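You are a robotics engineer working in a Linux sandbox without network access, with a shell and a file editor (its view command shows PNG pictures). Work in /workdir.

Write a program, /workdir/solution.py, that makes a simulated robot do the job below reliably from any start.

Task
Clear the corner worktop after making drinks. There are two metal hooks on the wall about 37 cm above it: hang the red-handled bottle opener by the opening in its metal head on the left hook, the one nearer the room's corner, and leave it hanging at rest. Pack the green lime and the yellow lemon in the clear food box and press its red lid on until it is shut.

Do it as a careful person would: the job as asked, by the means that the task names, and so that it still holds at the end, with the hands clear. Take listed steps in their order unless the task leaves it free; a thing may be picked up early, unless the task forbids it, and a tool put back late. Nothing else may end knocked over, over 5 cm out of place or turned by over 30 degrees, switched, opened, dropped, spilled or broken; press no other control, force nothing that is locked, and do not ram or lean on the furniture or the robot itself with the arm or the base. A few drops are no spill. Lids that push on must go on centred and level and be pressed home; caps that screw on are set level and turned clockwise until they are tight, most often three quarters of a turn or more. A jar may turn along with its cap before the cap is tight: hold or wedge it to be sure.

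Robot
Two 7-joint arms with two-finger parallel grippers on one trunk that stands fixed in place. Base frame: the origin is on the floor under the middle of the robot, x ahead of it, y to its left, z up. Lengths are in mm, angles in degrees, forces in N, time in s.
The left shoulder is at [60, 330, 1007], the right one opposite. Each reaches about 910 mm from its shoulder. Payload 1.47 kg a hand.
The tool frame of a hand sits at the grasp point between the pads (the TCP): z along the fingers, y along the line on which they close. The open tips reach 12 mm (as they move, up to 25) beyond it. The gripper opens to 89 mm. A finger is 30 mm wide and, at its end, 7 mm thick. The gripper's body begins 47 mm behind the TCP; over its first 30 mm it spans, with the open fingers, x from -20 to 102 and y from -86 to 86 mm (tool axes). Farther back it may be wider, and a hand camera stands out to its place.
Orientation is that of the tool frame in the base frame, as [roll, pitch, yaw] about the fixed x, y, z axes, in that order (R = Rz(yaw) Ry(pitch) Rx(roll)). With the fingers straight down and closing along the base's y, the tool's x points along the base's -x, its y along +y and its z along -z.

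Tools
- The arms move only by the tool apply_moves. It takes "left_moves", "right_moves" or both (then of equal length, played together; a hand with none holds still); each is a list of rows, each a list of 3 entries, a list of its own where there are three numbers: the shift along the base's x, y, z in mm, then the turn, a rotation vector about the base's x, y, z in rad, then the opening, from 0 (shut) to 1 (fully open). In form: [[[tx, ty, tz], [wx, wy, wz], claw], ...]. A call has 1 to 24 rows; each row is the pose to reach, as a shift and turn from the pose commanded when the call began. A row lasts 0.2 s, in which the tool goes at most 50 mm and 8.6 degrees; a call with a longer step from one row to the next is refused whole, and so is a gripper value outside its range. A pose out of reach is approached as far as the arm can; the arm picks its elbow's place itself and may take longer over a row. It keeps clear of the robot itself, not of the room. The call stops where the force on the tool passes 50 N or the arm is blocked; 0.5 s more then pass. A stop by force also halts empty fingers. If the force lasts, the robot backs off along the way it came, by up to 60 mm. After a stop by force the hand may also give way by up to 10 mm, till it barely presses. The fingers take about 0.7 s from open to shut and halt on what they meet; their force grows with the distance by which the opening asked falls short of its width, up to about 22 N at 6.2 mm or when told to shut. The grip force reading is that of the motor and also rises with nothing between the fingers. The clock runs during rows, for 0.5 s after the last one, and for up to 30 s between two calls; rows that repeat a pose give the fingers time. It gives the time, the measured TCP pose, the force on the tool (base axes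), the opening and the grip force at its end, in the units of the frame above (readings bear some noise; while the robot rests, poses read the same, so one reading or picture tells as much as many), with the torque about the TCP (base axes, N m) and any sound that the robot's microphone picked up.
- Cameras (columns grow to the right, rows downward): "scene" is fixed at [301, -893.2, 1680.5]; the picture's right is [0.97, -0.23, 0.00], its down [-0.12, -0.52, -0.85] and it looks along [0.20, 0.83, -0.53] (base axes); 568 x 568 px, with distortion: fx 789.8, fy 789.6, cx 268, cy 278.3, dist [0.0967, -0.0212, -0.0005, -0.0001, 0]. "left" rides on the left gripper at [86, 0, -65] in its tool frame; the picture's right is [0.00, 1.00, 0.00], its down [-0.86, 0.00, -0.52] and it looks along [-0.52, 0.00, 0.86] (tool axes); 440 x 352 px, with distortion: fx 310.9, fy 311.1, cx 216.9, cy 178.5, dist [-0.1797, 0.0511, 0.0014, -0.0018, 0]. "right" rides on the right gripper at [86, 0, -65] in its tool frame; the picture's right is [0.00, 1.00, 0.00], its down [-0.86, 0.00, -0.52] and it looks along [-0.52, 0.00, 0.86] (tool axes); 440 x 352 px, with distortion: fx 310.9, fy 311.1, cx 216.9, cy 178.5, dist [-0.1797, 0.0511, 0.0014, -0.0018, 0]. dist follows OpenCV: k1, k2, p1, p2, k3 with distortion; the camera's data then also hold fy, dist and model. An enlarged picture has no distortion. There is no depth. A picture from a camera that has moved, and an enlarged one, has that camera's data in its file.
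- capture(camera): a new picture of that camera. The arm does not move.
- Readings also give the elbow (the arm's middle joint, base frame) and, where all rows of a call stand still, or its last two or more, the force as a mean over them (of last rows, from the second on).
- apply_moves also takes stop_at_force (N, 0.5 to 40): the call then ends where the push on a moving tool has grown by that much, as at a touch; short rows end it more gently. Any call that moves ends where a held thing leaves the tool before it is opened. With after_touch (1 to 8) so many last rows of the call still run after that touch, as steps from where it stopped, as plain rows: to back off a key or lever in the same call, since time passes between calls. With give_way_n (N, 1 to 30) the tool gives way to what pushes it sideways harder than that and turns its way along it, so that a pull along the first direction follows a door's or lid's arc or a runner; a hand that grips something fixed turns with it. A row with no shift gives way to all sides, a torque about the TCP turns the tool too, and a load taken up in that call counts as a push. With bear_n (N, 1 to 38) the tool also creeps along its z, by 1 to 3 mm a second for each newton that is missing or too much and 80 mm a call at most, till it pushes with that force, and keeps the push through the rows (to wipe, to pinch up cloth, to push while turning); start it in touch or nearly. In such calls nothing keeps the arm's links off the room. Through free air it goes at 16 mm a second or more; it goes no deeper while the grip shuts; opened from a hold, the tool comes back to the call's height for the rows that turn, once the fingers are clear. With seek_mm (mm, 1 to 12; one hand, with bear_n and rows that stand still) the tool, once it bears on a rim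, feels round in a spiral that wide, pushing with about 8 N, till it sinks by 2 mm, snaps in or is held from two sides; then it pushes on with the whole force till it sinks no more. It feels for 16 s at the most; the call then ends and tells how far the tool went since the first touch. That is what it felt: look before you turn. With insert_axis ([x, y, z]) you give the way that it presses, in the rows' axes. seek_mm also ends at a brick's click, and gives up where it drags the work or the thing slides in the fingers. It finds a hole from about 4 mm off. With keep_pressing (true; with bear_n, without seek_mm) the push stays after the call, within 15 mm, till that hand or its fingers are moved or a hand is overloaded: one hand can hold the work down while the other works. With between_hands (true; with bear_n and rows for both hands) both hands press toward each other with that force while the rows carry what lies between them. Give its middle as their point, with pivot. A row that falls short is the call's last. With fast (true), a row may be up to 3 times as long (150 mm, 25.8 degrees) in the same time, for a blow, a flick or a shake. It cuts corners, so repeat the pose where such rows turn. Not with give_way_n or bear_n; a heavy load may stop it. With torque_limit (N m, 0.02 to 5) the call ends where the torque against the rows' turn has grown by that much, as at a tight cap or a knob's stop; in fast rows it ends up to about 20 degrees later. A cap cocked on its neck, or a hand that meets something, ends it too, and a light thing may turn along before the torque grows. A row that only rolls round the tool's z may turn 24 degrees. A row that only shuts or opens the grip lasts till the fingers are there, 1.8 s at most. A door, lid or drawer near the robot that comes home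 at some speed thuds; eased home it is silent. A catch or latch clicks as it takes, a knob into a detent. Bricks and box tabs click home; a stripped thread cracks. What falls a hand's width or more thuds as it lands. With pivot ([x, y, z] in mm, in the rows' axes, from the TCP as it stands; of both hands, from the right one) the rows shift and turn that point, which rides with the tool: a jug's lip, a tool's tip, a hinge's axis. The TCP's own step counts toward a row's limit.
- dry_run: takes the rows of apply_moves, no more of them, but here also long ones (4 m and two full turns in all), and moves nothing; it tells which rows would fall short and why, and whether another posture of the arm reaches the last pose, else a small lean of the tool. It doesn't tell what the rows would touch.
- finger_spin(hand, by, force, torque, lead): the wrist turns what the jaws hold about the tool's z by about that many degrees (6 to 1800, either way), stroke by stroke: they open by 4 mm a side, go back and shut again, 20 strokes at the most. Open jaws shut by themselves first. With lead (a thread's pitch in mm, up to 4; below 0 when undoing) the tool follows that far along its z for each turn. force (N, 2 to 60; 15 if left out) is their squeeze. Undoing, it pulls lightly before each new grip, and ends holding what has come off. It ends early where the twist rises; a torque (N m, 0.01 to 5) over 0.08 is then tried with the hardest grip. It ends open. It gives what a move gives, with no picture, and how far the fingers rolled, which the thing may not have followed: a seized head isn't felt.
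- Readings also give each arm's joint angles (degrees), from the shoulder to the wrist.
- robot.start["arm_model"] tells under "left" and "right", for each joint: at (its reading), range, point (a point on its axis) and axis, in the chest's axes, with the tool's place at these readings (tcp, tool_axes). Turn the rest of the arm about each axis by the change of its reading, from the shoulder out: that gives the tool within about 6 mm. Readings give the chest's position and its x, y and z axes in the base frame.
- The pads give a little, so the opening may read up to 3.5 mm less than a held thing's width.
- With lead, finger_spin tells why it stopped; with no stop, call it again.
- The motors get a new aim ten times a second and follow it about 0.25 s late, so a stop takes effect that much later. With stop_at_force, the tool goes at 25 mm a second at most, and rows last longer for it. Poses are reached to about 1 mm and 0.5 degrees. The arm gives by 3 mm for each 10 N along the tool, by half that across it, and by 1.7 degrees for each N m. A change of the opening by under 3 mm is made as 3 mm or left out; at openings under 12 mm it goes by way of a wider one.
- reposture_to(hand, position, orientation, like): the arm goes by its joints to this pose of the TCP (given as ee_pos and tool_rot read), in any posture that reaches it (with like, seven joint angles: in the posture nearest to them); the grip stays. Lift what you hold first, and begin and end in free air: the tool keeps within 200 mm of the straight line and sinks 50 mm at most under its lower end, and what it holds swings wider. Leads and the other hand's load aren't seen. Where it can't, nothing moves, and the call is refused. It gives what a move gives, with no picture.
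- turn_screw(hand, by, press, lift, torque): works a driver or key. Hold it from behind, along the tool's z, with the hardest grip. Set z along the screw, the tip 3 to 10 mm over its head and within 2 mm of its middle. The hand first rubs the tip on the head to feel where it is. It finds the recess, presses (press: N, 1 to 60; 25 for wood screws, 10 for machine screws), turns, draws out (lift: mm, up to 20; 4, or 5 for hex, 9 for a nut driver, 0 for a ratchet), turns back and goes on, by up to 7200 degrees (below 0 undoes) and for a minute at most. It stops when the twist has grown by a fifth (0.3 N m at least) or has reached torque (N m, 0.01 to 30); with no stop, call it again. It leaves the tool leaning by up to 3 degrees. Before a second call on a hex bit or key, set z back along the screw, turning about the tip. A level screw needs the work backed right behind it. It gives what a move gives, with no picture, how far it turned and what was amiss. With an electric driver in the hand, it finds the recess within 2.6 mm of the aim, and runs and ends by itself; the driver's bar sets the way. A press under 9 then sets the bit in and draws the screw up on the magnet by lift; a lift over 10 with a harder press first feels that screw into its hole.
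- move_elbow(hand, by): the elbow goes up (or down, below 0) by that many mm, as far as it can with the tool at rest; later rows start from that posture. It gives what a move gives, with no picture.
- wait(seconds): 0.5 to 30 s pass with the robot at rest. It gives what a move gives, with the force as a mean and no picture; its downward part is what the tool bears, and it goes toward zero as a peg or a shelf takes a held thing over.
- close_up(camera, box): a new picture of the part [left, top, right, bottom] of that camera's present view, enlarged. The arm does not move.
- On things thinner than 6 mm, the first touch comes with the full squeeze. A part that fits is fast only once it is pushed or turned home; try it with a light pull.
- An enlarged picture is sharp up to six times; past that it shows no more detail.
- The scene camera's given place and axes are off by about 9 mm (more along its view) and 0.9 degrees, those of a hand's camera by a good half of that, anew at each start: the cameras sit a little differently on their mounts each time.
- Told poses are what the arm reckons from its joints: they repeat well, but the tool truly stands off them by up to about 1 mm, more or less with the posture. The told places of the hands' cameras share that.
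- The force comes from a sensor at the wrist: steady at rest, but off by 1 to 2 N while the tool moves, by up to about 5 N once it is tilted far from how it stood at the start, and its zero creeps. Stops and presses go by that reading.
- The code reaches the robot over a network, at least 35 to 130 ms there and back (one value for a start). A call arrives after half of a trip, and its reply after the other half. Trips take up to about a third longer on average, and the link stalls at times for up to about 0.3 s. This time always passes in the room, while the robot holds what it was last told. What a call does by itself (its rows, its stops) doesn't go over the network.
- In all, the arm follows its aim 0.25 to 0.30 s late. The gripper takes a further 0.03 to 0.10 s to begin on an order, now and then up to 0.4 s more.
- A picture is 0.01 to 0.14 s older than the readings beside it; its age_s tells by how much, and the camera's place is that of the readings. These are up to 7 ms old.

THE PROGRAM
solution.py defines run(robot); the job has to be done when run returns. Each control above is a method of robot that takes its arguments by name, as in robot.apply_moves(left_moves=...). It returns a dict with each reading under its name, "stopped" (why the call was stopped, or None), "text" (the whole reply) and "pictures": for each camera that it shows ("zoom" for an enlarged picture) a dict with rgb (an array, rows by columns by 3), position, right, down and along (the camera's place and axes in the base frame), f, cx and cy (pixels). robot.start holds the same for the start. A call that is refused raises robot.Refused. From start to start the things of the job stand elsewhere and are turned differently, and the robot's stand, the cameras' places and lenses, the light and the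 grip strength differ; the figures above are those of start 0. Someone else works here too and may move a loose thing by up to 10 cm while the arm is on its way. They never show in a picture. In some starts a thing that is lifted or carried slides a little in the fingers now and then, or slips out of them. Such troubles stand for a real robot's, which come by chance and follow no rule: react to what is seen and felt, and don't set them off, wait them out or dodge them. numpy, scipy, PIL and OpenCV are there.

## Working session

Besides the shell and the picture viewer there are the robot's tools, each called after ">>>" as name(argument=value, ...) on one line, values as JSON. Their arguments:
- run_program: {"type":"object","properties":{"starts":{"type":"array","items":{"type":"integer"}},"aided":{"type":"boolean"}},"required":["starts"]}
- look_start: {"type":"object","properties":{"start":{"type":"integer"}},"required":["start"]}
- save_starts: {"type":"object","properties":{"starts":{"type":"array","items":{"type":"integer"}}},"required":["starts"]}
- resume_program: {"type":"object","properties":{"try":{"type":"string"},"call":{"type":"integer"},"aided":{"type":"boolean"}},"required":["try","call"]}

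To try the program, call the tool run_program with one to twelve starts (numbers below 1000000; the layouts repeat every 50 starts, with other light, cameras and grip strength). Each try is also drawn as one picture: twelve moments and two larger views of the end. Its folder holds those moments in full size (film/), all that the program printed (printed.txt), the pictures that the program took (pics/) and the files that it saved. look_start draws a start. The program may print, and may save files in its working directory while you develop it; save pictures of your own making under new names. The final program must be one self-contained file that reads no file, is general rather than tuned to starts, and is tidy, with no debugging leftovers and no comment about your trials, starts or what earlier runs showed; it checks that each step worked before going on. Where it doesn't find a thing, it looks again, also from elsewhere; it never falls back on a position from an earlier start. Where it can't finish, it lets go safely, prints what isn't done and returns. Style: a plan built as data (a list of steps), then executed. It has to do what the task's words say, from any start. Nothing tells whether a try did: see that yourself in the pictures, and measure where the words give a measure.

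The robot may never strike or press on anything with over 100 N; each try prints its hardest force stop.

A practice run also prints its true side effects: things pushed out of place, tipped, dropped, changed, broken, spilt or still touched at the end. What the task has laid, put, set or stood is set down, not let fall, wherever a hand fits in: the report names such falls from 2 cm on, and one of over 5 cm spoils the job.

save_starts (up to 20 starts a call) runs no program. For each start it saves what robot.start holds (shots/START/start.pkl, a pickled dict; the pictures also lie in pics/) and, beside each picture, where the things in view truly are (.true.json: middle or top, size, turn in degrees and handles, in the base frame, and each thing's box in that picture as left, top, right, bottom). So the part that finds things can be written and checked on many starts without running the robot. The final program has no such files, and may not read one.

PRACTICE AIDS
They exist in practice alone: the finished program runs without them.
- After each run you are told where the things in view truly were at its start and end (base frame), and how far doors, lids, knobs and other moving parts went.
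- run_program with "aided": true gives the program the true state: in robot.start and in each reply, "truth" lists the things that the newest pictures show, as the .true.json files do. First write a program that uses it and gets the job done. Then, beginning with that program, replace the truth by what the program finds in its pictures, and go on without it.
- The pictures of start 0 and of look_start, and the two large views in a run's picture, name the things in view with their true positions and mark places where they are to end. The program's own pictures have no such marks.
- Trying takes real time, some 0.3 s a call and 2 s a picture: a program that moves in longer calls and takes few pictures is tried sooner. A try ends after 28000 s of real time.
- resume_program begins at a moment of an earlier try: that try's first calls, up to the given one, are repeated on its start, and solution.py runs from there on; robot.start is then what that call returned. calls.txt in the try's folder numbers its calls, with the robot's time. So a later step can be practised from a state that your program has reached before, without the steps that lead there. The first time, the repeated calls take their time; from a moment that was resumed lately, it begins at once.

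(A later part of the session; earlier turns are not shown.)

```bash
cd /workdir; cat src/80_steps*; cat src/00_head*
```

```text
# ---------------------------------------------------------------- getting one's bearings

def find_corner(cell):
    if cell.room:
        for arm in cell.arms.values():
            arm.glide(Pose(arm.pose.p, turn(0.3 * Z) @ arm.pose.R))
            arm.rest = arm.q
            cell.overviews.append(cell.look(arm))
    found = find_room(cell.overviews)
    cell.room = found.pose
    if found.support < 0.15:
        raise Setback("the corner of the worktop is not to be made out")


def ready_arm(side, cell):
    """Measure where the arm's camera sits, look the corner over with it and choose a place for the arm to rest."""
    arm, room = cell.arms[side], cell.room
    arm.grip(FULL_OPENING)
    y = {"left": -200, "right": -420}[side] + cell.rng.uniform(-60, 60)
    arm.move(views(room.outer([0, y, 240]), [room.R @ [1, s, -0.2] for s in (0, 0.4)], (280, 380, 480))
             + views(room.outer([y / 2 - 130, 0, 240]), [room.R @ [s, 1, -0.2] for s in (0.4, 1)], (280, 380)))
    found = measure_mount(cell.look(arm))
    arm.mount = found.pose if found.support > SURE else CAMERA_MOUNT
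    if found.support <= SURE:
        raise Setback(f"the {side} fingers are not to be made out")
    slants = [room.R @ [x, y, -1] for x, y in ((0.5, 0.5), (0.6, 0), (1, 0.5), (1, 0))]
    arm.move(views(room.outer([-200, -200, 0]), slants, (480, 560)))
    cell.overviews.append(cell.look(arm))
    cell.room = fit_room([picture for picture in cell.overviews if picture.arm in cell.ready], room, 25).pose
    outward = 1 if side == "left" else -1
    arm.move([(0, [Pose(np.array([x, outward * y, 1300.0]), axes(-Z, -X))]) for x, y in ((250, 350), (200, 280))])
    arm.rest = arm.q


def find_things(cell):
    if not cell.ready:
        raise Setback("neither arm is ready")
    for thing, picture in product(THINGS, cell.overviews):
        if thing not in cell.poses:
            cell.spot(picture, thing, 0.7)


# ---------------------------------------------------------------- the bottle opener

RING_BAR = 67.0         # where, along the opener, its head bears on the hook
HANGING = Pose(np.array([-20.0, 0, -114]), axes(-X, Z))
# The head's way onto the hook, from the middle of the plate: into the wall, up, and the opener's lean in degrees.
THREADING = [(-80, 5, 55), (-22, -5, 55), (-22, -40, 55), (-21, -41, 32), (-21, -41, 8), (-20, -56, 8)]


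def find_left_hook(cell):
    room = cell.room

    def look_at(target, slants, distance):
        ways = views(target, [room.R @ [1, y, z] for y, z in product(slants, (0, -0.3))], [distance])
        return cell.look_from(lambda arm: ways, target)

    middle = room.outer([0, cell.rng.uniform(-380, -320), 410])
    plates = find_hooks(look_at(middle, (0, -0.3, 0.3), 430), room)
    if not plates or plates[0].gap(plates[-1])[0] < 100:
        raise Setback("the two hooks are not to be seen")
    pictures = [look_at(plates[0].p, slants, 200) for slants in ((-0.5, -0.2), (0.3, 0.6))]
    found = fit(pictures, PLATE.parts, plates[0], ON_WALL, 10, PLATE.roughness)
    if found.merit < SURE:
        raise Setback("the left hook is not to be made out")
    cell.hook = Pose(found.pose.p, room.R)
    cell.room = room @ Pose((room.inner(found.pose.p)[0] - BACK_WALL) * X)


def hanging_ways(cell, in_hand):
    if in_hand.R[0, 0] < 0:
        return []
    ways = []
    for swing in (0, -0.25, 0.25):
        poses = [cell.hook @ level([x, 0, z], swing) @ Pose(np.zeros(3), about(1, np.radians(lean)) @ HANGING.R)
                 @ Pose(-RING_BAR * X) @ in_hand.inverse() for x, z, lean in THREADING]
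        if cell.clearances(np.array([moved(pose, hand_balls(45)) for pose in poses]), THINGS)[0] > 5:
            ways.append((4 * abs(swing), poses + approach(poses[-1])[1::-1]))
    return ways


def thread(arm, way):
    """Pass the opener's head over the hook and lower it. Tells whether the hook bears it; if not, backs out."""
    way_out = []
    try:
        for before, pose in zip(way, way[1:-1]):
            way_out.insert(0, before)
            if arm.feel(pose, 3, 5) > 3:
                return False
        way_out.insert(0, way[-2])
        if arm.feel(way[-1], 1.5, 1) < 1.5:
            return False
        way_out = []
        return True
    finally:
        arm.retreat(way_out)


def hang_opener(cell):
    arm = pick_up(cell, OPENER, partial(hanging_ways, cell))
    for _ in range(3):
        arm.move(hanging_ways(cell, arm.in_hand))
        cell.look(arm)
        if thread(arm, arm.move(hanging_ways(cell, arm.in_hand))[:len(THREADING)]):
            let_go(cell, arm, 24)
            return back_away(arm)
    raise Setback("the opener does not get onto the hook")


def opener_hangs(cell):
    if OPENER in cell.poses and cell.poses[OPENER].p[2] < WORKTOP_HEIGHT + 2 * CLUTTER_HEIGHT:
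        return False
    pose = cell.poses[OPENER] = cell.hook @ HANGING
    ways = views(pose.p, [cell.room.R @ [1, y, -0.3] for y in (0, -0.4, 0.4)], [260])
    picture = cell.look_from(lambda arm: ways, pose.p)
    for count in range(20):
        found = fit([picture], OPENER.parts[:1], pose, (8, 15, 5, 0, 0.05, 0.2), 20, OPENER.roughness)
        if found.merit < SURE or found.pose.gap(cell.poses[OPENER])[0] > 25:
            break
        if count and found.pose.gap(pose)[0] < 1:
            return True
        pose, picture = found.pose, cell.look(picture.arm)
    cell.lose(OPENER, cell.missing.get(OPENER, pose))
    return False


# ---------------------------------------------------------------- the fruit

RELEASE_GAP = 6.0
# How high over the box's floor each fruit is let go: lower down, the fingers have no room to open.
RELEASE_HEIGHT = {LIME: 3.0, LEMON: 10.0}


def placings(cell, fruit, in_hand, width, height):
    """Tool poses that hold a fruit that high over the box's floor, the best for each turn of the hand: (cost, pose)."""
    box = cell.poses[BOX]
    others = [moved(box.inverse() @ cell.poses[other], other.balls) for other in FRUIT
              if other is not fruit and other in cell.poses and cell.in_box(cell.poses[other].p)]
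    fingers = hand_balls(width + RELEASE_GAP)[len(PALM_BALLS):]
    places = np.mgrid[-45:46:1.5, -3:3.1:1.5, :1].reshape(3, -1).T
    middle = (BOX_FLOOR - BOX.half[2] + fruit.half[2]) * Z
    found = []
    for yaw in np.radians([90 * k + a for k in range(4) for a in (0, 10, 37, 41, 45, 49, 53, 80)]):
        R = about(2, yaw) @ FINGERS_DOWN
        tool = Pose(middle + height * Z - R @ in_hand.p, R)
        balls = np.vstack([moved(level(middle, (tool @ in_hand).yaw), fruit.balls), moved(tool, fingers)])
        points = balls[:, :3] + places[:, None]
        distance = np.minimum.reduce([tub_distance(points)] + [ball_distance(other, points) + 1 for other in others])
        room = (distance - balls[:, 3]).min(axis=1)
        cost = 0.25 * np.maximum(3 - room, 0) ** 2
        if fruit is LIME and not others:
            cost += 0.4 * np.maximum(33 - np.abs(places[:, 0]), 0) + 4 * (abs(np.cos(yaw)) > 0.3)
        else:
            cost += 0.05 * np.maximum(np.abs(places[:, 0]) - 22, 0)
        for end in (-1, 1):
            k = np.where(end * places[:, 0] >= 0, cost - 0.001 * room, np.inf).argmin()
            if room[k] > -2.5:
                found.append((cost[k], box @ tool.shifted(places[k])))
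    return found


def packing_ways(cell, fruit, in_hand, width=None, height=None):
    """Ways from a pose with a view of the box, over it and down into it."""
    if fruit is LEMON and abs(in_hand.R[0, 0]) < 0.8:
        return []
    ways = []
    for cost, tool in placings(cell, fruit, in_hand, width or fruit.width - 2.5, height or RELEASE_HEIGHT[fruit]):
        ahead = tool.inner(cell.poses[BOX].p)[0]
        lookout = tool.shifted((LIFT + 15) * Z + (ahead - 65) * tool.R[:, 0])
        ways.append((cost - ahead / 100 + brink(cell, [lookout @ in_hand]) / 3, [lookout, tool.shifted((LIFT - 10) * Z), tool]))
    return sorted(ways, key=lambda way: way[0])[:24]


def box_stays(cell, arm, least=SURE):
    """Look at the box and what is in it. Tells whether it is about where it was; if it is not seen, looks again."""
    before = cell.poses[BOX]
    packed = {fruit: before.inverse() @ cell.poses[fruit] for fruit in FRUIT
              if fruit in cell.poses and cell.in_box(cell.poses[fruit].p)}
    picture = cell.look(arm)
    if not cell.spot(picture, BOX, least):
        arm.move([(rise / -100, [arm.pose.shifted(rise * Z)]) for rise in (140, 90, 40)])
        picture = cell.look(arm)
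        if not cell.spot(picture, BOX):
            cell.lose(BOX, before)
            raise Setback("the food box is not to be seen")
        before = None
    for fruit, pose in packed.items():
        cell.poses[fruit] = cell.poses[BOX] @ pose
        cell.spot(picture, fruit, 0.7)
    return before is not None and np.all(np.less(cell.poses[BOX].gap(before), (12, 0.12)))


def lower_into_box(cell, arm, height):
    """Lower a fruit into the box and let go. Tells whether that was done; if not, it is held over the box again."""
    fruit = arm.held
    way = arm.move(packing_ways(cell, fruit, arm.in_hand, arm.width, height))
    for stage, least in ((1, SURE), (2, 0.45)):
        if not box_stays(cell, arm, least):
            return False
        ways = packing_ways(cell, fruit, arm.in_hand, arm.width, height) or [(0, way)]
        way = min(ways, key=lambda other: other[0] + np.dot(other[1][-1].gap(way[-1]), (0.05, 3)))[1]
        arm.move([(0, way[1:])])
    try:
        if arm.feel(way[-1], 2.5) > 7:
            return False
        if not let_go(cell, arm, RELEASE_GAP):
            arm.grip(0)
            arm.held = fruit
            del cell.poses[fruit]
        return not arm.held
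    finally:
        arm.retreat([way[1]])


def fetch_box(cell, things):
    """See that the box stands where an arm can bring each of the things to it."""
    def choices(thing):
        onward = partial(covering_ways, cell) if thing is LID else partial(packing_ways, cell, thing)
        return [(hold.in_hand, onward(hold.in_hand)) for hold in holds(thing) if hold.cost == 0]

    def in_reach(thing):
        return any(Space(arm, thing.width, moved(in_hand, thing.balls)).best_way(ways, arm.q)[1]
                   for in_hand, ways in choices(thing) for arm in cell.ready)

    for _ in range(5):
        cell.find(BOX)
        if not any(ways for _, ways in choices(things[0])):
            raise Setback(f"the food box has no room for the {things[0].name}")
        if all(map(in_reach, things)):
            return
        drag(cell, BOX, handy_pull(cell, BOX))
    raise Setback("the food box stays out of reach")


def pack(fruit, cell):
    fetch_box(cell, (fruit, LID))
    arm = pick_up(cell, fruit, partial(packing_ways, cell, fruit))
    if not any(lower_into_box(cell, arm, RELEASE_HEIGHT[fruit] + more) for more in (0, 0, 3, 6, 12)):
        raise Setback(f"the {fruit.name} does not get down into the box")
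    cell.poses[fruit] = cell.laid(fruit, cell.poses[fruit])


def is_packed(fruit, cell):
    """Whether the fruit lies in the box, and if it is the first, leaves room for the second."""
    cell.find(BOX)
    picture = cell.look_down(cell.poses[BOX].p, (240, 290))
    cell.survey(picture, fruit)
    for thing in (BOX, fruit):
        if not cell.spot(picture, thing):
            cell.lose(thing, cell.poses.get(thing) or cell.missing[thing])
            cell.find(thing)
    if not cell.in_box(cell.poses[fruit].p):
        return False
    if LEMON in cell.poses and cell.in_box(cell.poses[LEMON].p):
        return True
    upright = min(holds(LEMON), key=lambda hold: hold.cost)
    return any(cost < 2 for cost, _ in placings(cell, LEMON, upright.in_hand, LEMON.width - 2.5, RELEASE_HEIGHT[LEMON]))


# ---------------------------------------------------------------- the lid

SEATED = 31.0           # the lid's middle above the box's, when it lies on but is not yet shut
LID_HINGE = np.array([0, 47.0, -3])     # where the lid's free side meets the box's rim
# The lid's way onto the box: how far beyond its place, how high, and how many degrees its held side is raised.
# From a view of the box it comes down beyond it and is drawn on: its tabs and its free side square the box up.
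COVERING = [(92, 80, 0), (58, 24, 8), (58, 2.5, 8), (-3, 2.5, 8), (-2.3, 2.5, 0), (-2.3, -OVERSHOOT, 0), (-2.3, 45, 0)]


def covering_ways(cell, in_hand):
    in_hand = in_hand @ level(np.zeros(3), np.pi * (in_hand.inverse().p[1] > 0))
    ways = [[cell.poses[BOX] @ level(SEATED * Z, yaw) @ Pose(LID_HINGE + [0, y, z], turn(-np.radians(raised) * X))
             @ Pose(-LID_HINGE) for y, z, raised in COVERING] for yaw in (0, np.pi)]
    return [(brink(cell, poses), [pose @ in_hand.inverse() for pose in poses]) for poses in ways]


def slide_lid_on(cell, arm):
    """Lay the lid on the box and let go. Tells whether that was done; if not, it is held over the box again."""
    arm.move(covering_ways(cell, arm.in_hand))
    if not box_stays(cell, arm, 0.5):
        return False
    way = min((poses for _, poses in covering_ways(cell, arm.in_hand)), key=lambda poses: poses[0].gap(arm.pose)[1])
    arm.glide(way[1])
    try:
        if any(arm.feel(pose, 5, 4) > 4 for pose in way[2:-2]) or abs(arm.feel(way[-2], 2, 2) - OVERSHOOT) > 3:
            return False
        cell.look(arm)
        if (arm.pose @ arm.in_hand).R[2, 2] < np.cos(0.05):
            return False
        let_go(cell, arm, 12)
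        return True
    finally:
        arm.retreat([arm.pose.shifted((way[-1].p[2] - arm.pose.p[2]) * Z)])


def put_lid_on(cell):
    fetch_box(cell, (LID,))
    arm = pick_up(cell, LID, partial(covering_ways, cell))
    if not any(slide_lid_on(cell, arm) for _ in range(4)):
        raise Setback("the lid does not settle on the box")


def lid_lies_on(cell):
    if BOX in cell.poses:
        seated = cell.poses[BOX] @ Pose(SEATED * Z)
        picture = cell.look_down(seated.p, (220, 280))
        found = best_fit([picture], LID, either_way(LID, seated), (12, 12, 2, 0.05, 0.05, 0.15), 20)
        off = seated.inner(found.pose.p)
        if found.merit > SURE and np.all(np.abs(off) < (8, 12, 5)) and found.pose.R[2, 2] > np.cos(0.06):
            cell.poses[LID], cell.poses[BOX] = found.pose, cell.laid(BOX, found.pose)
            return True
    if LID in cell.poses and not lies_flat(LID, cell.poses[LID]):
        cell.lose(LID, cell.poses[LID])
    return False


def press_lid(cell):
    """Press the lid's middle with the shut fingers, harder each time, till it snaps and stays shut."""
    top = cell.poses[BOX].outer((SEATED + RECESS) * Z)
    tools = [Pose(top, about(2, yaw) @ FINGERS_DOWN).backed(tip_reach(0)) for yaw in np.arange(8) * np.pi / 4]
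    ways = [(0, [tool.backed(50), tool.backed(-OVERSHOOT)]) for tool in tools]
    arm = handiest_arm(cell, ways)
    arm.grip(0)
    above, deepest = arm.move(ways)
    if not stays(cell, arm, LID, 8):
        raise Setback("the food box has been moved")
    try:
        for forces in ((20, 30, 38), (38,), (38,), (38,)):
            if abs(arm.feel(deepest, 2, 2) - OVERSHOOT) > 4:
                raise Setback("the lid does not lie level on the box")
            for force in forces:
                if not cell.shut:
                    arm.rows([arm.pose] * 12, bear_n=force)
            arm.glide(deepest.backed(25), 3)
            arm.call("wait", seconds=2)
            if cell.shut:
                return
        raise Setback("the lid does not stay shut")
    finally:
        arm.retreat([above.backed(30)])


def put_box_back(cell):
    """If the box has been drawn or pushed from its place, slide it back by its lid."""
    if not cell.box_home:
        return
    for _ in range(5):
        if not lid_lies_on(cell):
            cell.find(LID)
            cell.poses[BOX] = cell.laid(BOX, cell.poses[LID])
        before = cell.poses[BOX]
        gap = (cell.box_home.p - before.p) * [1, 1, 0]
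        if np.linalg.norm(gap) < 30:
            return
        pull = unit(gap) * min(np.linalg.norm(gap) - 10, LONGEST_PULL)
        if drag(cell, LID, pull):
            cell.poses[BOX] = before.shifted(pull)
    raise Setback("the food box does not get back to its place")


def withdraw_hands(cell):
    for arm in sorted(cell.arms.values(), key=lambda arm: arm.resting):
        arm.withdraw()


# ---------------------------------------------------------------- the plan

@dataclass
class Step:
    name: str
    act: Callable
    check: Callable = None      # a look at the result, where the act does not check it itself
    needs: str = None           # the step that must have worked before
    may_undo: bool = False      # whether a failure calls that earlier step into doubt


PLAN = [
    Step("find the corner", find_corner),
    Step("ready the right arm", partial(ready_arm, "right"), needs="find the corner"),
    Step("ready the left arm", partial(ready_arm, "left"), needs="find the corner"),
    Step("look the worktop over", find_things, needs="find the corner"),
    Step("find the left hook", find_left_hook, needs="look the worktop over"),
    Step("hang the bottle opener", hang_opener, opener_hangs, "find the left hook"),
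    Step("pack the lime", partial(pack, LIME), partial(is_packed, LIME), "look the worktop over"),
    Step("pack the lemon", partial(pack, LEMON), partial(is_packed, LEMON), "pack the lime", True),
    Step("put the lid on", put_lid_on, lid_lies_on, "pack the lemon"),
    Step("press the lid shut", press_lid, needs="put the lid on", may_undo=True),
    Step("put the food box back", put_box_back, needs="press the lid shut"),
    Step("withdraw the hands", withdraw_hands, needs="find the corner"),
]
ATTEMPTS = 6
SPARE_ATTEMPTS = 18     # for attempts that end because something slips out of the hand


def tried(action, *arguments):
    """Do something, and say what stood in the way if it did not work. Tells whether it worked."""
    try:
        return action(*arguments) is not False
    except Exception as setback:
        print(f"Setback: {setback}.")
        return False


def attempt(cell, action):
    """Try an action, and set down what a hand still holds afterward."""
    worked = tried(action, cell)
    for arm in cell.arms.values():
        if arm.held:
            tried(set_down, cell, arm)
    return worked


def carry_out(cell, step):
    earlier = next((other for other in PLAN if other.name == step.needs), None)
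    count, slips = 0, cell.slips
    while count < ATTEMPTS + min(cell.slips - slips, SPARE_ATTEMPTS):
        count += 1
        worked = attempt(cell, step.act)
        if attempt(cell, step.check) if step.check else worked:
            return True
        if step.may_undo and not attempt(cell, earlier.check) and not carry_out(cell, earlier):
            break
    return False


def run(robot):
    cell, done = Cell(robot), {None}
    for step in PLAN:
        if step.needs in done and carry_out(cell, step):
            done.add(step.name)
        else:
            print(f"Not done: {step.name}.")
"""Hang the bottle opener on the left hook, pack the lime and the lemon, and shut the food box.

Lengths are in mm. Angles are in radians unless a name or a comment says degrees.
"""
import time
from collections import Counter, defaultdict
from collections.abc import Callable
from dataclasses import dataclass, field
from functools import cache, partial
from itertools import product

import cv2
import numpy as np
from scipy import ndimage
from scipy.spatial.transform import Rotation

X, Y, Z = np.eye(3)
SIDES = ("left", "right")


class Setback(Exception):
    """A step did not work out and has to be begun again."""


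# ---------------------------------------------------------------- geometry

def unit(v):
    v = np.asarray(v, float)
    return v / np.linalg.norm(v, axis=-1, keepdims=True)


def ramp(value, low, high):
    return np.clip((value - low) / (high - low), 0, 1)


def turn(vector):
    return Rotation.from_rotvec(vector).as_matrix()


def turn_vector(matrix):
    return Rotation.from_matrix(matrix).as_rotvec()


def about(axis, angles):
    """Rotation matrices about the y (1) or z (2) axis, one for each angle."""
    i, j = (axis + 1) % 3, (axis + 2) % 3
    m = np.zeros(np.shape(angles) + (3, 3))
    m[..., axis, axis] = 1
    m[..., i, i] = m[..., j, j] = np.cos(angles)
    m[..., j, i] = np.sin(angles)
    m[..., i, j] = -m[..., j, i]
    return m


def heading(angle):
    return np.array([np.cos(angle), np.sin(angle), 0.0])


def wrap(angle, period=2 * np.pi):
    return (angle + period / 2) % period - period / 2


def axes(z, x):
    """A rotation matrix with this z axis and an x axis as near to x as can be."""
    z = unit(z)
    x = unit(x - z * np.dot(x, z))
    return np.column_stack([x, np.cross(z, x), z])


@dataclass
class Pose:
    p: np.ndarray
    R: np.ndarray = field(default_factory=lambda: np.eye(3))

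    def __matmul__(self, other):
        return Pose(self.p + self.R @ other.p, self.R @ other.R)

    def inverse(self):
        return Pose(-self.R.T @ self.p, self.R.T)

    def outer(self, points):
        return np.asarray(points, float) @ self.R.T + self.p

    def inner(self, points):
        return (np.asarray(points, float) - self.p) @ self.R

    def shifted(self, shift):
        return Pose(self.p + shift, self.R)

    def backed(self, distance):
        return self.shifted(-distance * self.R[:, 2])

    def toward(self, other, part):
        return Pose(self.p + part * (other.p - self.p), turn(part * turn_vector(other.R @ self.R.T)) @ self.R)

    def gap(self, other):
        """How far another pose is away, and by how much it is turned."""
        return np.linalg.norm(other.p - self.p), np.linalg.norm(turn_vector(other.R @ self.R.T))

    def steps(self, other, length, angle):
        """Poses along the straight way to another, at most that far apart."""
        count = int(np.max(np.divide(self.gap(other), (length, angle)))) + 1
        return [self.toward(other, k / count) for k in range(1, count + 1)]

    @property
    def yaw(self):
        return np.arctan2(self.R[1, 0], self.R[0, 0])


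def level(p, yaw):
    return Pose(np.asarray(p, float), about(2, yaw))


def chain(a, b, radius, count):
    """A row of balls (x, y, z, radius) from a to b."""
    return np.column_stack([np.linspace(a, b, count), np.full(count, float(radius))])


def moved(pose, balls):
    return np.column_stack([pose.outer(balls[:, :3]), balls[:, 3]])


def ball_distance(balls, points):
    return (np.linalg.norm(points[..., None, :] - balls[:, :3], axis=-1) - balls[:, 3]).min(axis=-1)


def box_distance(points, low, high):
    d = np.maximum(np.asarray(low) - points, points - np.asarray(high))
    return np.linalg.norm(np.maximum(d, 0), axis=-1) + np.minimum(d.max(axis=-1), 0)
```

```bash
cd /workdir; cat src/40_drive* src/55_shapes*
```

```text
# ---------------------------------------------------------------- moving the arms

HOP = np.radians([28, 28, 28, 28, 35, 35, 50])     # how far the joints go in one call
NO_LOAD = np.zeros((0, 4))
DETOUR = 1.5            # what a way by the joints costs more than a straight one


class Arm:
    """One arm with its hand: readings, planned joint moves and straight tool moves."""

    def __init__(self, cell, side):
        self.cell, self.side = cell, side
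        self.kin = Kinematics(cell.robot.start, side)
        self.mount = CAMERA_MOUNT
        self.rest = self.q
        self.shunned = []           # postures that the arm would not take
        self.aim = self.width       # the opening last asked for
        self.held = None            # the thing in the hand,
        self.in_hand = None         # and its pose in the tool frame

    def read(self, name):
        return np.array(self.cell.readings[f"{self.side}_{name}"], float)

    @property
    def pose(self):
        return Pose(self.read("ee_pos"), Rotation.from_euler("xyz", self.read("tool_rot"), degrees=True).as_matrix())

    @property
    def q(self):
        return np.radians(self.read("joint angles"))

    @property
    def width(self):
        return float(self.read("width"))

    @property
    def resting(self):
        return np.abs(self.q - self.rest).max() < 0.2

    @property
    def other(self):
        return self.cell.arms[SIDES[self.side == "left"]]

    def balls(self, q):
        centres, radii = self.kin.body(q[None], hand_balls(self.width))
        return np.column_stack([centres[0], radii])

    def space(self, care=1.0):
        return Space(self, self.width, moved(self.in_hand, self.held.balls) if self.held else NO_LOAD, care)

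    def can_follow(self, poses):
        """Whether the arm, as it stands now, gets through the poses in straight lines."""
        return self.space(0.5).follow(self.q[None], [self.pose] + poses, self.q)[1][0] < np.inf

    def call(self, name, **arguments):
        """Call the robot and see that the load is still there. Gives the reason if the call was stopped."""
        stopped = self.cell.call(name, **arguments)["stopped"]
        if self.held and (self.width < self.held.width / 2 or "left the tool" in (stopped or "")):
            thing, self.held = self.held, None
            self.cell.lose(thing, self.pose @ self.in_hand)
            self.cell.slips += 1
            raise Setback(f"the {thing.name} slipped out of the hand")
        return stopped

    def rows(self, poses, **options):
        claw, here = float(np.clip(self.aim / FULL_OPENING, 0, 1)), self.pose
        moves = [[(pose.p - here.p).round(2).tolist(), turn_vector(pose.R @ here.R.T).round(5).tolist(), claw]
                 for pose in poses]
        return self.call("apply_moves", **{f"{self.side}_moves": moves}, **options)

    def grip(self, opening):
        self.aim = opening
        self.rows([self.pose] * 3)

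    def glide(self, goal, step=32.0, force=None):
        """Go straight to the goal, by that many mm a row. With a force, a touch ends it; tells if one did."""
        options = {"stop_at_force": force} if force else {}
        while True:
            before, poses = self.pose, self.pose.steps(goal, step, 0.12 if step > 20 else 0.08)
            stopped = self.rows(poses[:24], **options)
            if stopped and "as was asked" not in stopped:
                raise Setback(f"the {self.side} hand was stopped: {stopped}")
            if stopped or len(poses) <= 24 and np.all(np.less(self.pose.gap(goal), (5, 0.1))):
                return bool(stopped)
            if np.all(np.less(self.pose.gap(before), (3, 0.05))):
                raise Setback(f"the {self.side} hand does not reach that far")

    def feel(self, goal, force, step=3.0):
        """Go slowly toward the goal till a touch lasts. Tells how many mm were left to go."""
        for _ in range(5):
            before = self.pose
            if not self.glide(goal, step, force) or before.gap(self.pose)[0] < 1:
                break
        return self.pose.gap(goal)[0]

    def retreat(self, poses, step=12.0):
        """Back out through the poses, with or without the load."""
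        try:
            for pose in poses:
                self.glide(pose, step)
        except Setback:
            self.glide(poses[-1], step)
            raise

    def alike(self, a, b, within):
        """Whether two postures put the arm in the same place, within that many mm."""
        return np.linalg.norm(self.balls(a)[9:, :3] - self.balls(b)[9:, :3], axis=1).max() < within

    def glides_to(self, q):
        """Whether a straight move is free and leads about to this posture."""
        goal, space = self.kin.pose(q), self.space(0.5)
        end = space.follow(self.q[None], [self.pose, goal], self.q)[0][0]
        return self.alike(end, q, 30) and space.straight_cost(self.q, [goal]) < np.inf

    def hop(self, q):
        """Go to a posture nearby. Tells whether the arm took that posture."""
        goal = self.kin.pose(q)
        if q[5] < BENT_BACK and self.glides_to(q):
            self.glide(goal)
            return self.alike(self.q, q, 45)
        rest = about(2, -goal.yaw) @ goal.R
        angles = np.degrees([np.arctan2(-rest[1, 2], rest[1, 1]), np.arctan2(-rest[2, 0], rest[0, 0]), goal.yaw])
        try:
            stopped = self.call("reposture_to", hand=self.side, position=goal.p.tolist(),
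                                orientation=angles.tolist(), like=np.degrees(q).tolist())
        except self.cell.robot.Refused:
            return False
        if stopped:
            raise Setback(f"the {self.side} arm was stopped on its way: {stopped}")
        return self.alike(self.q, q, 35)

    def travel(self, goal):
        """Go to a posture by a planned way through free air. Tells whether the arm got there."""
        for _ in range(4):
            path = self.space().route(self.q, goal, self.cell.rng)
            if path is None:
                return False
            stops = []
            for a, b in zip(path, path[1:]):
                stops += list(np.linspace(a, b, int((np.abs(b - a) / HOP).max()) + 2)[1:])
            missed = next((q for q in stops if not self.hop(q)), None)
            if missed is None:
                return True
            if np.linalg.norm(missed - self.q) > 0.25:
                self.shunned.append(missed)
            if np.linalg.norm(missed - goal) < 0.25:
                return False
        return False

    def withdraw(self):
        if not self.resting and not self.travel(self.rest):
            raise Setback(f"the {self.side} arm finds no way back to its rest")

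    def move(self, ways):
        """Go to the start of the best of some ways, given as (cost, poses), straight if that is free.

        Gives that way's poses, which the arm can then follow in straight lines.
        """
        self.other.withdraw()
        for _ in range(4):
            space = self.space()
            cheap = sorted(ways, key=lambda way: way[0])[:8]
            cost, poses = min(((cost + space.straight_cost(self.q, poses), poses) for cost, poses in cheap),
                              key=lambda way: way[0], default=(np.inf, None))
            _, round_about, posture = space.best_way(ways, self.q, cost - DETOUR * (2 if self.held else 1))
            if round_about:
                if self.travel(posture):
                    if self.can_follow(round_about):
                        return round_about
                    self.shunned.append(posture)
            elif cost < np.inf:
                for pose in self.pose.steps(poses[0], 300, 1.3):
                    if space.straight_cost(self.q, poses) == np.inf:
                        break
                    self.glide(pose)
                else:
                    return poses
        raise Setback(f"the {self.side} arm finds no free way")


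# ---------------------------------------------------------------- colours and shapes

CAST = 8.0      # so much colour a thing casts into its own shadow


def channels(rgb):
    return np.moveaxis(rgb, -1, 0)


def redness(rgb):
    r, g, b = channels(rgb)
    excess = r - np.maximum(g, b) - 0.7 * np.abs(g - b)
    return 0.6 * ramp((excess - CAST) / (r + 15), 0.08, 0.25) + 0.4 * ramp(excess / (r + 15), -0.15, 0.2)


def glare(rgb):
    return ramp(rgb[..., 1], 235, 250)


def yellowness(rgb):
    r, g, b = channels(rgb)
    return np.maximum(ramp((g - b - CAST) / (r + 15), 0.12, 0.3) * ramp(r / (g + 1), 0.9, 0.98), glare(rgb))


def greenness(rgb):
    r, g, b = channels(rgb)
    return np.maximum(ramp((g - b - CAST) / (g + 15), 0.15, 0.35) * ramp(r / (g + 1), 1.02, 0.94), glare(rgb))


def paleness(rgb):
    return 0.8 * np.log(np.maximum(2 * rgb.min(axis=-1) - rgb.max(axis=-1), 0) + 25)


def darkness(rgb):
    return -1.5 * np.log(rgb[..., 2] + 15)


GREY = np.ones(3) / 3
RED = Look(np.array([1, -0.5, -0.5]), redness)
YELLOW = Look(np.array([0.6, 0.4, -0.6]), yellowness)
GREEN = Look(np.array([0.2, 0.8, -1]), greenness)
PALE = Look(GREY, paleness)
DARK = Look(-GREY, darkness)
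STEEL = Look(GREY, paleness, mirrors=True)


def slab(*sections):
    """Points round rectangles with round corners, each given as (z, half length, half width, radius)."""
    arc = np.linspace(0, np.pi / 2, 7)
    return np.array([(i * (a - r + r * np.cos(t)), j * (b - r + r * np.sin(t)), z)
                     for z, a, b, r in sections for i in (-1, 1) for j in (-1, 1) for t in arc])


def lathe(*sections):
    """Points round circles about the x axis, each given as (x, radius)."""
    return np.array([(x, r * np.cos(t), r * np.sin(t)) for x, r in sections for t in np.arange(24) * np.pi / 12])


def finger_parts(opening):
    """The pad, the plate and the rib of each finger, in the tool frame."""
    layers = ((0, 1.2, 15.1, -0.3, 4.3), (1.2, 6, 16.75, 0, 3.85), (6, 12.8, 9, 9.65, 3.1))
    places = [Pose(np.array([0, s * opening / 2, tip_reach(opening) - 20]), np.array([X, s * Z, Y])) for s in (-1, 1)]
    return [Part(place.outer(slab((inner, half, 20, radius), (outer, half, 20, radius)) - back * Y), DARK)
            for place in places for inner, outer, half, back, radius in layers]


def knuckle_parts(opening):
    block = slab((-30, 14, 14, 3), (0, 14, 6, 3))
    return [Part(block + [0, s * (opening / 2 + 11), tip_reach(opening) - 32], DARK) for s in (-1, 1)]


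def spindle(*sections):
    """Balls along the x axis, each given as (x, radius)."""
    return np.array([(x, 0, 0, radius) for x, radius in sections], float)


def tub_distance(points):
    """Distance to the walls and the floor of the food box, from inside or outside."""
    x, y, z = np.moveaxis(np.abs(points), -1, 0)
    corner = np.stack([x - 55, y - 19.2], axis=-1)
    outward = np.linalg.norm(np.maximum(corner, 0), axis=-1) + np.minimum(corner.max(axis=-1), 0)
    height = points[..., 2]
    inner = np.interp(height, (-27, 30), (16.5, 20.2))
    wall = np.maximum(inner - outward, outward - inner - 5)
    return np.where(height > 30, np.hypot(np.maximum(wall, 0), z - 30), wall)


@dataclass(eq=False)
class Thing:
    """Something to be found: its shape about its middle, with x along its length."""
    name: str
    parts: list
    half: tuple             # half its length, width and height
    roughness: float        # how far its outline may differ from the model's
    rim_height: float = 0   # where, above its middle, its outline is widest
    width: float = 0        # how wide it is where it is gripped
    two_ended: bool = False
    tilt: float = 0         # by how much its front end is raised when it lies
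    balls: np.ndarray = None
    solid: Callable = None  # the distance to it, where the balls are too coarse

    def __repr__(self):
        return self.name

    def distance(self, points):
        return self.solid(points) if self.solid else ball_distance(self.balls, points)

    def lying(self, pose):
        return Pose(pose.p, about(2, pose.yaw) @ about(1, -self.tilt))


OPENER = Thing("bottle opener", [
    Part(lathe((-69.5, 5.7), (-61, 10.1), (-41, 11.5), (-10, 9.8), (18, 7.9)), RED),
    Part(np.vstack([slab((-1, 17.4, 20.5, 11), (1, 17.4, 20.5, 11)) + 52.4 * X, lathe((28, 4))]), STEEL),
], (70, 20, 9.3), 1.2, width=21.5, two_ended=True, tilt=-0.052,
    balls=np.vstack([chain((-59, 0, 0), (13, 0, 0), 11, 7), chain((42, -10, 0), (60, -10, 0), 10, 2),
                     chain((42, 10, 0), (60, 10, 0), 10, 2)]))
LIME = Thing("lime", [
    Part(lathe(*((s * x, r) for s in (-1, 1) for x, r in (
        (29.7, 3), (28.2, 7.5), (26, 11.2), (21, 16.4), (17, 19.1), (13, 21), (8.5, 22.5), (3, 23.3)))), GREEN),
], (30, 24, 23), 1.5, width=46, balls=spindle((-12, 17.5), (-6, 22), (0, 23.5), (6, 22), (12, 17.5)))
LEMON = Thing("lemon", [
    Part(lathe((-44, 2), (-37, 11.5), (-30, 19), (-25, 22.4), (-20, 25), (-14, 26.9), (-8, 28), (0, 28.6), (8, 28.2),
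               (16, 26.9), (21, 25.3), (26, 23), (30, 20.2), (33, 17), (36.5, 12), (39.5, 5)), YELLOW),
], (42, 29, 28), 1.9, width=55.5, two_ended=True,
    balls=spindle((-35, 7), (-20, 18), (-10, 25.5), (0, 28.5), (8, 27.5), (16, 23.5)))
BOX = Thing("food box", [
    Part(slab((26.1, 80.35, 44.75, 25.5), (30.1, 80.35, 44.75, 25.5)), PALE),
    Part(slab((-28.8, 71, 34.3, 18.5), (26.1, 76, 40.5, 21)), PALE),
], (81, 45, 30), 0.5, 28, balls=chain((-40, 0, 0), (40, 0, 0), 45, 3), solid=tub_distance)
LID = Thing("lid", [
    Part(slab((-8.9, 83.9, 48.4, 29.3), (6.2, 83.9, 48.4, 29.3), (8, 82.7, 47.2, 28.1), (8.8, 79.8, 44.3, 25.2)), RED),
    Part(slab((-18.1, 1.2, 24.6, 0.5), (2.5, 1.2, 24.6, 0.5)) + 83.2 * X, RED),     # its tab, on which it lies
], (85, 49, 13.5), 0.9, width=12, two_ended=True, tilt=0.058,
    balls=np.vstack([chain((-68, y, 0), (68, y, 0), 10, 5) for y in (-39, 39)]
                    + [chain((x, -20, z), (x, 20, z), 10, 2) for x, z in ((-76, 0), (76, -8))]),
    solid=partial(box_distance, low=(-84, -48.5, -9), high=(84, 48.5, 9)))
UPTURNED = Thing("upturned lid", [Part(part.cloud * [1, -1, -1], RED) for part in LID.parts],
                 (85, 49, 8.8), 0.9, width=2.4, two_ended=True, balls=LID.balls * [1, -1, -1, 1], solid=LID.solid)
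PLATE = Thing("hook", [Part(slab((0, 43.45, 25.8, 0.1), (0.6, 43.45, 25.8, 0.1)), DARK)], (43, 26, 0), 0.4)
THINGS = (BOX, LID, OPENER, LIME, LEMON)
FRUIT = (LIME, LEMON)
LIDS = (LID, UPTURNED)
```

```bash
cd /workdir; cat src/60_find*; cat tmp/x4.py; cat tmp/x2.py; cat tmp/res.py
```

```text
# ---------------------------------------------------------------- finding things

SURE = 0.55             # the merit of a fit that is believed
MAP_STEP = 3.0
WORKTOP_AREA = ((-WORKTOP_DEPTH - 40, -900), (0, 0))
HOOK_AREA = ((60, 330), (660, 520))
# How far a guessed pose may be off, along and about the thing's own axes.
LOOSE = (15, 15, 8, 0.2, 0.2, 0.3)
ON_WALL = (20, 20, 8, 0, 0, 0)


def measure_mount(picture):
    """Where the camera sits on the hand, told by the outline of the fingers before a light wall."""
    def tip_edges(change, reach):
        picture.arm.mount = nudged(CAMERA_MOUNT, change)
        found = Edges(picture, finger_parts(picture.opening), picture.tool, reach, hidden_too=True)
        found.keep(found.points[:, 2] > tip_reach(picture.opening) - 22)
        return found

    def camera(change):
        return picture.tool @ nudged(CAMERA_MOUNT, change)

    def contrast(change):
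        uv = picture.pixels(picture.tool.outer(edges.points), camera(change))
        inside, outside = picture.colours(np.array([uv - 4 * edges.normals, uv + 4 * edges.normals])) @ GREY
        return np.mean((outside - inside) / (outside + inside + 10))

    def misses(change):
        return edges.misses(picture.tool, camera(change))

    edges = tip_edges(np.zeros(6), 2)
    best = max(np.mgrid[-16:17:2, -16:17:2, -28:29:4, :1, :1, :1].reshape(6, -1).T.astype(float), key=contrast)
    for reach in (6, 4, 2, 2):
        edges = tip_edges(best, reach)
        best = settle(misses, edges.weights, best, MOUNT_SPREAD, 0.6 * reach)
    return Fit(nudged(CAMERA_MOUNT, best), support(misses(best), edges.weights, 1.5), 1)


def plane_view(picture, plane, area, step):
    """The picture drawn onto a part of a plane: the points in the plane's frame, their colours, which are seen."""
    (x0, y0), (x1, y1) = area
    grid = np.mgrid[x0:x1:step, y0:y1:step, :1].transpose(1, 2, 3, 0)[:, :, 0]
    uv = picture.pixels(plane.outer(grid))
    return grid, picture.colours(uv), picture.shows(uv)


def fit_room(pictures, guess, reach):
    """Fit the dark worktop's outline: the tops of the upstands and the front edge."""
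    back, side = np.linspace(-750, 0, 26), np.linspace(-WORKTOP_DEPTH, BACK_WALL, 20)
    cloud = ([(BACK_WALL, y, UPSTAND_HEIGHT) for y in back] + [(x, 0, UPSTAND_HEIGHT) for x in side]
             + [(-WORKTOP_DEPTH, y, 0) for y in back])
    return fit(pictures, [Part(np.array(cloud), DARK)], guess, (30, 30, 0, 0, 0, 0.05), reach, 2.0)


def find_room(pictures):
    """Find the corner as two straight edges, square to each other, from the dark worktop to the light walls."""
    places, slopes = [], []
    for picture in pictures:
        plane = Pose((WORKTOP_HEIGHT + UPSTAND_HEIGHT) * Z)
        grid, colours, seen = plane_view(picture, plane, ((0, -900), (1400, 900)), 5.0)
        slope = np.stack(np.gradient(cv2.GaussianBlur(-darkness(colours), (0, 0), 1.0)), axis=-1)
        steep = ndimage.binary_erosion(seen, iterations=4) & (np.linalg.norm(slope, axis=-1) > 0.15)
        places.append(grid[steep][:, :2])
        slopes.append(slope[steep])
    places, slopes = np.vstack(places), np.vstack(slopes)

    def wall(angle, nearest, farthest):
        normal = heading(angle)[:2]
        weights = (slopes @ normal) * (unit(slopes) @ normal > 0.95)
        votes, bins = np.histogram(places @ normal, np.arange(nearest, farthest, 5.0), weights=weights)
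        votes = ndimage.gaussian_filter1d(votes, 1.5)
        return votes.max(), bins[votes.argmax()] + 2.5

    found = []
    for yaw in np.radians(np.arange(-75, 76)):
        (back, x), (side, y) = wall(yaw, WORKTOP_DEPTH + 100, 1300), wall(yaw + np.pi / 2, 100, 1100)
        found.append((back * side, yaw, about(2, yaw) @ [x - BACK_WALL, y, WORKTOP_HEIGHT]))
    _, yaw, corner = max(found, key=lambda entry: entry[0])
    return fit_room(pictures, level(corner, yaw), 25)


@cache
def stencil(thing, yaw):
    """A filter that answers with the contrast between a band inside the thing's outline and one outside it."""
    size = int((thing.half[0] + 30) / MAP_STEP)
    corners = (thing.parts[0].cloud @ about(2, yaw).T)[:, 1::-1] / MAP_STEP + size
    inside = cv2.fillConvexPoly(np.zeros((2 * size + 1,) * 2), cv2.convexHull(np.int32(16 * corners)), 1, shift=4) > 0
    inner = inside & ~ndimage.binary_erosion(inside, iterations=4)
    outer = ndimage.binary_dilation(inside, iterations=4) & ~inside
    return np.float32(inner / inner.sum() - outer / outer.sum())


def patches(picture, thing, plane, area, yaws, count):
    """Poses on a plane where the picture shows patches of the thing's size and colour, the best first."""
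    plane = plane @ Pose(thing.rim_height * Z)
    grid, colours, seen = plane_view(picture, plane, area, MAP_STEP)
    if seen.sum() < 100:
        return []
    tint = thing.parts[0].look.tint(colours)
    tint = np.float32(np.clip(tint - np.percentile(tint[seen], 35), 0, 1) * seen)
    scores = np.array([cv2.filter2D(tint, -1, stencil(thing, yaw), borderType=cv2.BORDER_CONSTANT) for yaw in yaws])
    found = []
    while len(found) < count and scores.max() > 0.15:
        k, i, j = np.unravel_index(scores.argmax(), scores.shape)
        found.append(plane @ level(grid[i, j] - thing.rim_height * Z, yaws[k]))
        alike = np.abs(wrap(yaws - yaws[k], np.pi)) < 0.6
        scores[alike[:, None, None] & (np.linalg.norm(grid - grid[i, j], axis=-1) < thing.half[1])] = 0
    return found


def either_way(thing, pose):
    """The pose, and if the thing's ends differ, the one in which its main part lies the other way round."""
    middle = Pose(thing.parts[0].cloud[:, 0].mean() * X)
    return [pose @ middle @ level(np.zeros(3), yaw) @ middle.inverse() for yaw in (0, np.pi)[:1 + thing.two_ended]]


def best_fit(pictures, thing, guesses, spread, reach):
    fits = [fit(pictures, thing.parts, guess, spread, reach, thing.roughness) for guess in guesses]
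    return max(fits, key=lambda found: found.merit, default=Fit(Pose(np.zeros(3))))


def flat_fit(pictures, thing, guesses, reach):
    """The best fit of a thing that lies flat. The opener may be rolled on its round handle, which is not noted."""
    guesses = [thing.lying(pose) for guess in guesses for pose in either_way(thing, guess)]
    found = best_fit(pictures, thing, guesses, (20, 20, 0.7, 0.3 * (thing is OPENER), 0, 0.4), reach)
    return Fit(thing.lying(found.pose), found.support, found.seen)


def search(picture, thing, room):
    """The best fit of a thing that lies flat anywhere on the worktop."""
    guesses = patches(picture, thing, room @ Pose(thing.half[2] * Z), WORKTOP_AREA, np.arange(18) * np.pi / 18, 3)
    return flat_fit([picture], thing, guesses, 15)


def tint_at(picture, thing, points):
    """How much of the thing's colour the picture shows at some points; a little where it does not show them."""
    uv = picture.pixels(points)
    return np.where(picture.shows(uv), thing.parts[0].look.tint(picture.colours(uv)), 0.3)


def coloured_places(pictures, thing, room):
    """Points over the worktop at which all the pictures show the thing's colour."""
    (x0, y0), (x1, y1) = WORKTOP_AREA
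    points = room.outer(np.mgrid[x0:x1:6, y0:y1:6, 10:95:10].reshape(3, -1, 9).transpose(1, 2, 0))
    return points[np.min([tint_at(picture, thing, points) for picture in pictures], axis=0) > 0.7]


def search_aloft(pictures, thing, room, rng):
    """The best fit of a thing that may lean or lie on another: random poses are bred till they cover its colour."""
    places = coloured_places(pictures, thing, room)
    if not len(places):
        return Fit(room)
    cloud = thing.parts[0].cloud
    middle, rays = cloud[:, 0].mean() * X, np.array([heading(angle) for angle in np.arange(16) * np.pi / 8])
    ends = (cloud - middle)[((cloud - middle) @ (rays / np.ptp(cloud, axis=0)).T).argmax(axis=0)] * [1, 1, 0]
    probes = middle + np.vstack([ends - 5 * rays, 0.4 * ends[::2], ends + 7 * rays])
    signs = np.repeat([1 / 24, -1 / 16], [24, 16])

    def poses(genes):
        lean = genes[:, 4:] * [thing in LIDS, 1]
        R = about(2, genes[:, 3]) @ turn(np.column_stack([lean, np.zeros(len(lean))]))
        return genes[:, :3] - R @ middle, R

    spread = np.array([12, 12, 8, 0.25, 0.25, 0.25])
    genes = np.column_stack([rng.choice(places, 12000), rng.uniform(0, np.pi, 12000), rng.normal(0, 0.45, (12000, 2))])
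    families = np.arange(12000) % 6
    for shrink in (1, 0.7, 0.5, 0.3, 0.2):
        p, R = poses(genes)
        points = p[:, None] + probes @ R.transpose(0, 2, 1)
        score = sum(tint_at(picture, thing, points) @ signs for picture in pictures)
        score -= 0.02 * np.maximum(WORKTOP_HEIGHT - points[:, :16, 2].min(axis=1), 0)
        best = np.array([np.argsort(np.where(families == k, -score, np.inf))[:12] for k in range(6)])
        p, R, parents = p[best[:, 0]], R[best[:, 0]], np.repeat(best.ravel(), 40)
        genes, families = genes[parents] + shrink * spread * rng.normal(size=(len(parents), 6)), families[parents]
    return best_fit(pictures, thing, [pose for guess in map(Pose, p, R) for pose in either_way(thing, guess)], LOOSE, 10)


def find_hooks(picture, room):
    """The hooks' plates from the corner outward, with their z axes out of the wall and their y axes up."""
    wall = room @ Pose(BACK_WALL * X, np.column_stack([-Y, Z, -X]))
    fits = [fit([picture], PLATE.parts, guess, ON_WALL, 12, PLATE.roughness)
            for guess in patches(picture, PLATE, wall, HOOK_AREA, np.zeros(1), 12)]
    return sorted((f.pose for f in fits if f.merit > SURE), key=lambda pose: wall.inner(pose.p)[0])
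def _run(robot):
    c=_restore(robot); c.lose(LID,level([654,1,830],0))
    for a in c.arms.values(): a.aim=a.width
    _go(c)
def _run(robot):
    c=_restore(robot); rng=np.random.default_rng(SEED)
    for k in range(COUNT):
        t=c.readings['t']; arm=None
        try:
            for n in range(4):
                try:
                    fetch_box(c,(LID,)); arm=pick_up(c,LID,partial(covering_ways,c)); break
                except Setback as e:
                    _p(c,'SB',e)
                    for a in c.arms.values():
                        if a.held: tried(set_down,c,a)
            print('RECOVERED' if arm else 'FAILED','in %.0f'%(c.readings['t']-t))
            if not arm: return
            way=arm.move(covering_ways(c,arm.in_hand)); b=c.poses[BOX]; side=np.sign(b.inner((way[0]@arm.in_hand).p)[1])
            d=np.array([rng.uniform(-60,60),-side*rng.uniform(10,80),0]); arm.glide(way[0].shifted(b.R@d))
            pose=arm.pose@arm.in_hand; _p(c,'DROP at',b.inner(pose.p)); arm.held=None; arm.grip(40); c.lose(LID,pose); arm.call('wait',seconds=1)
        except Setback as e: _p(c,'SB',e)
"""res.py RUN STEP-PATTERN [experiment.py]: build a solution.py that goes on from that step of an earlier try."""
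import pickle,sys,base64,subprocess
run,pat=sys.argv[1:3]
st,_=pickle.load(open(f'/workdir/runs/{run}/log.pkl','rb')); S=pickle.load(open(f'/workdir/runs/{run}/states.pkl','rb'))
name,state=next(s for s in S if pat in s[0])
blob=base64.b64encode(pickle.dumps(dict(name=name,state=state,start={k:st[k] for k in ('arm_model','chest position')}))).decode()
open('/workdir/tmp/res_gen.py','w').write('''
import base64 as _b64
_R=_pk.loads(_b64.b64decode(%r))
def _restore(robot):
    global Picture
    robot.start.update(_R['start']); P=Picture; Picture=lambda *a: None
    robot.start.setdefault('pictures',{}); [robot.start['pictures'].setdefault(s,None) for s in SIDES]
    c=Cell(robot); Picture=P; c.overviews=[]; s=_R['state']; BY={t.name:t for t in THINGS+(UPTURNED,)}; Q=lambda p: p and Pose(*p)
    c.room,c.hook=Q(s['room']),Q(s['hook']); c.box_home=Q(s.get('home')); c.shut=s.get('shut',False); _N[0]=s['n']
    c.poses={BY[n]:Q(p) for n,p in s['poses'].items()}; c.missing={BY[n]:Q(p) for n,p in s['missing'].items()}
    for x,a in c.arms.items():
        d=s['arms'][x]; a.rest,a.aim=d['rest'],d['aim']
        if not np.allclose(d['mount'][0],CAMERA_MOUNT.p): a.mount=Q(d['mount'])
    return c
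def _go(cell):
    k=[s.name for s in PLAN].index(_R['name']); done={None}|{s.name for s in PLAN[:k]}
    for step in PLAN[k:_UPTO]:
        if step.needs in done and carry_out(cell,step): done.add(step.name)
        else: print('Not done:',step.name)
_UPTO=None
def _run(robot): _go(_restore(robot))
'''%blob)
subprocess.run(['/workdir/tmp/build.sh','tmp/wrap.py','tmp/res_gen.py']+sys.argv[3:])
print(name,'call',state['n'])
```

View /workdir/tmp/m1.png

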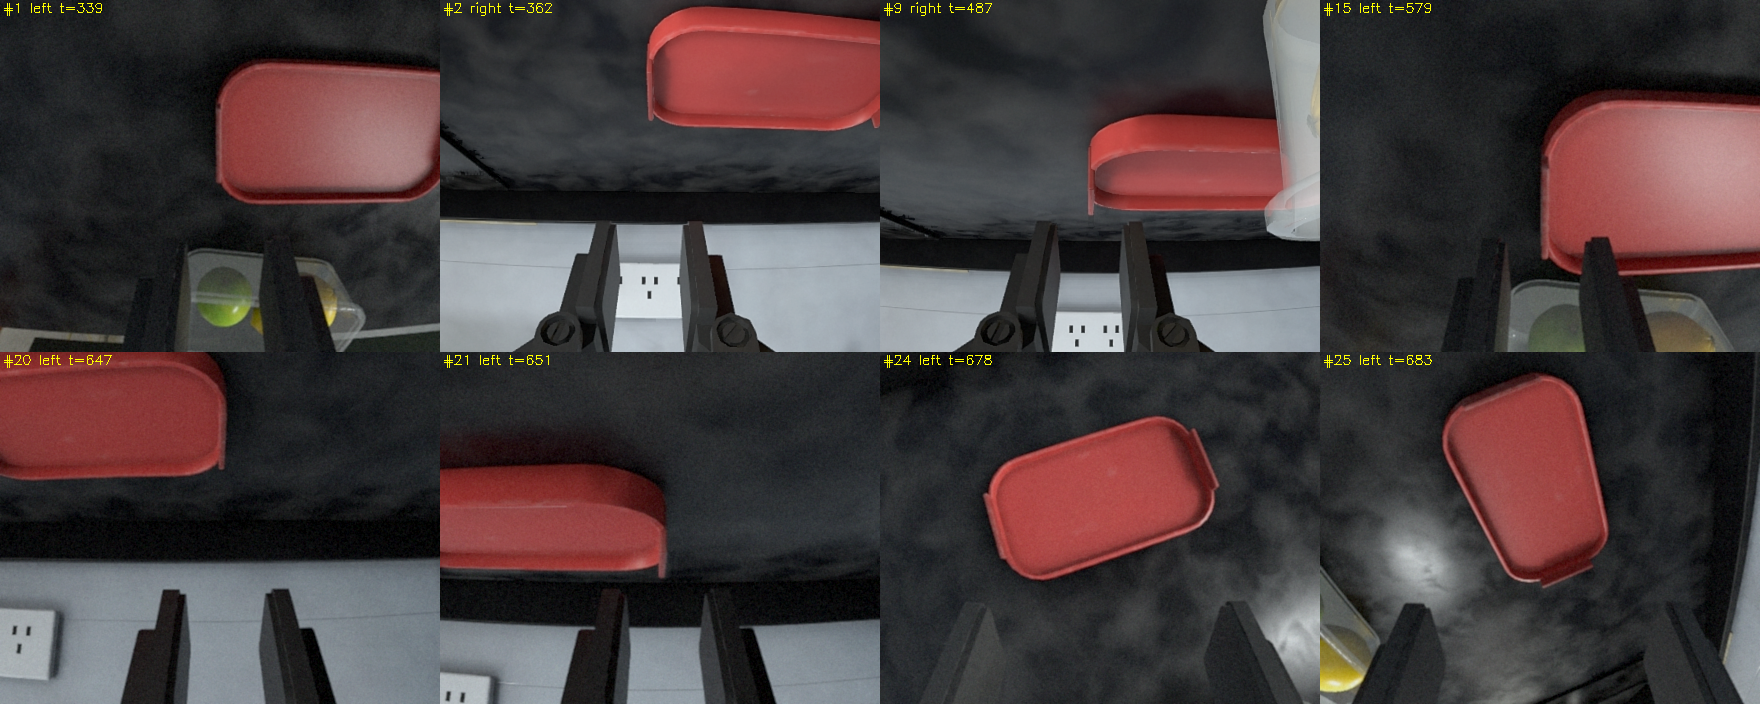

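```bash
cd /workdir/tmp; export OMP_NUM_THREADS=1; python lg.py 045_start25 24,25,22,23 2 2 0.8 0 ; grep -n -i "grip\|width\|catch" ../runs/045_start25/dev.txt | cut -c1-150 | head -20
```

```text
23:Setback: the fingers did not catch the upturned lid.
41:Setback: the fingers did not catch the upturned lid.
67:Setback: the fingers did not catch the lid.
87:Setback: the fingers did not catch the lid.
```

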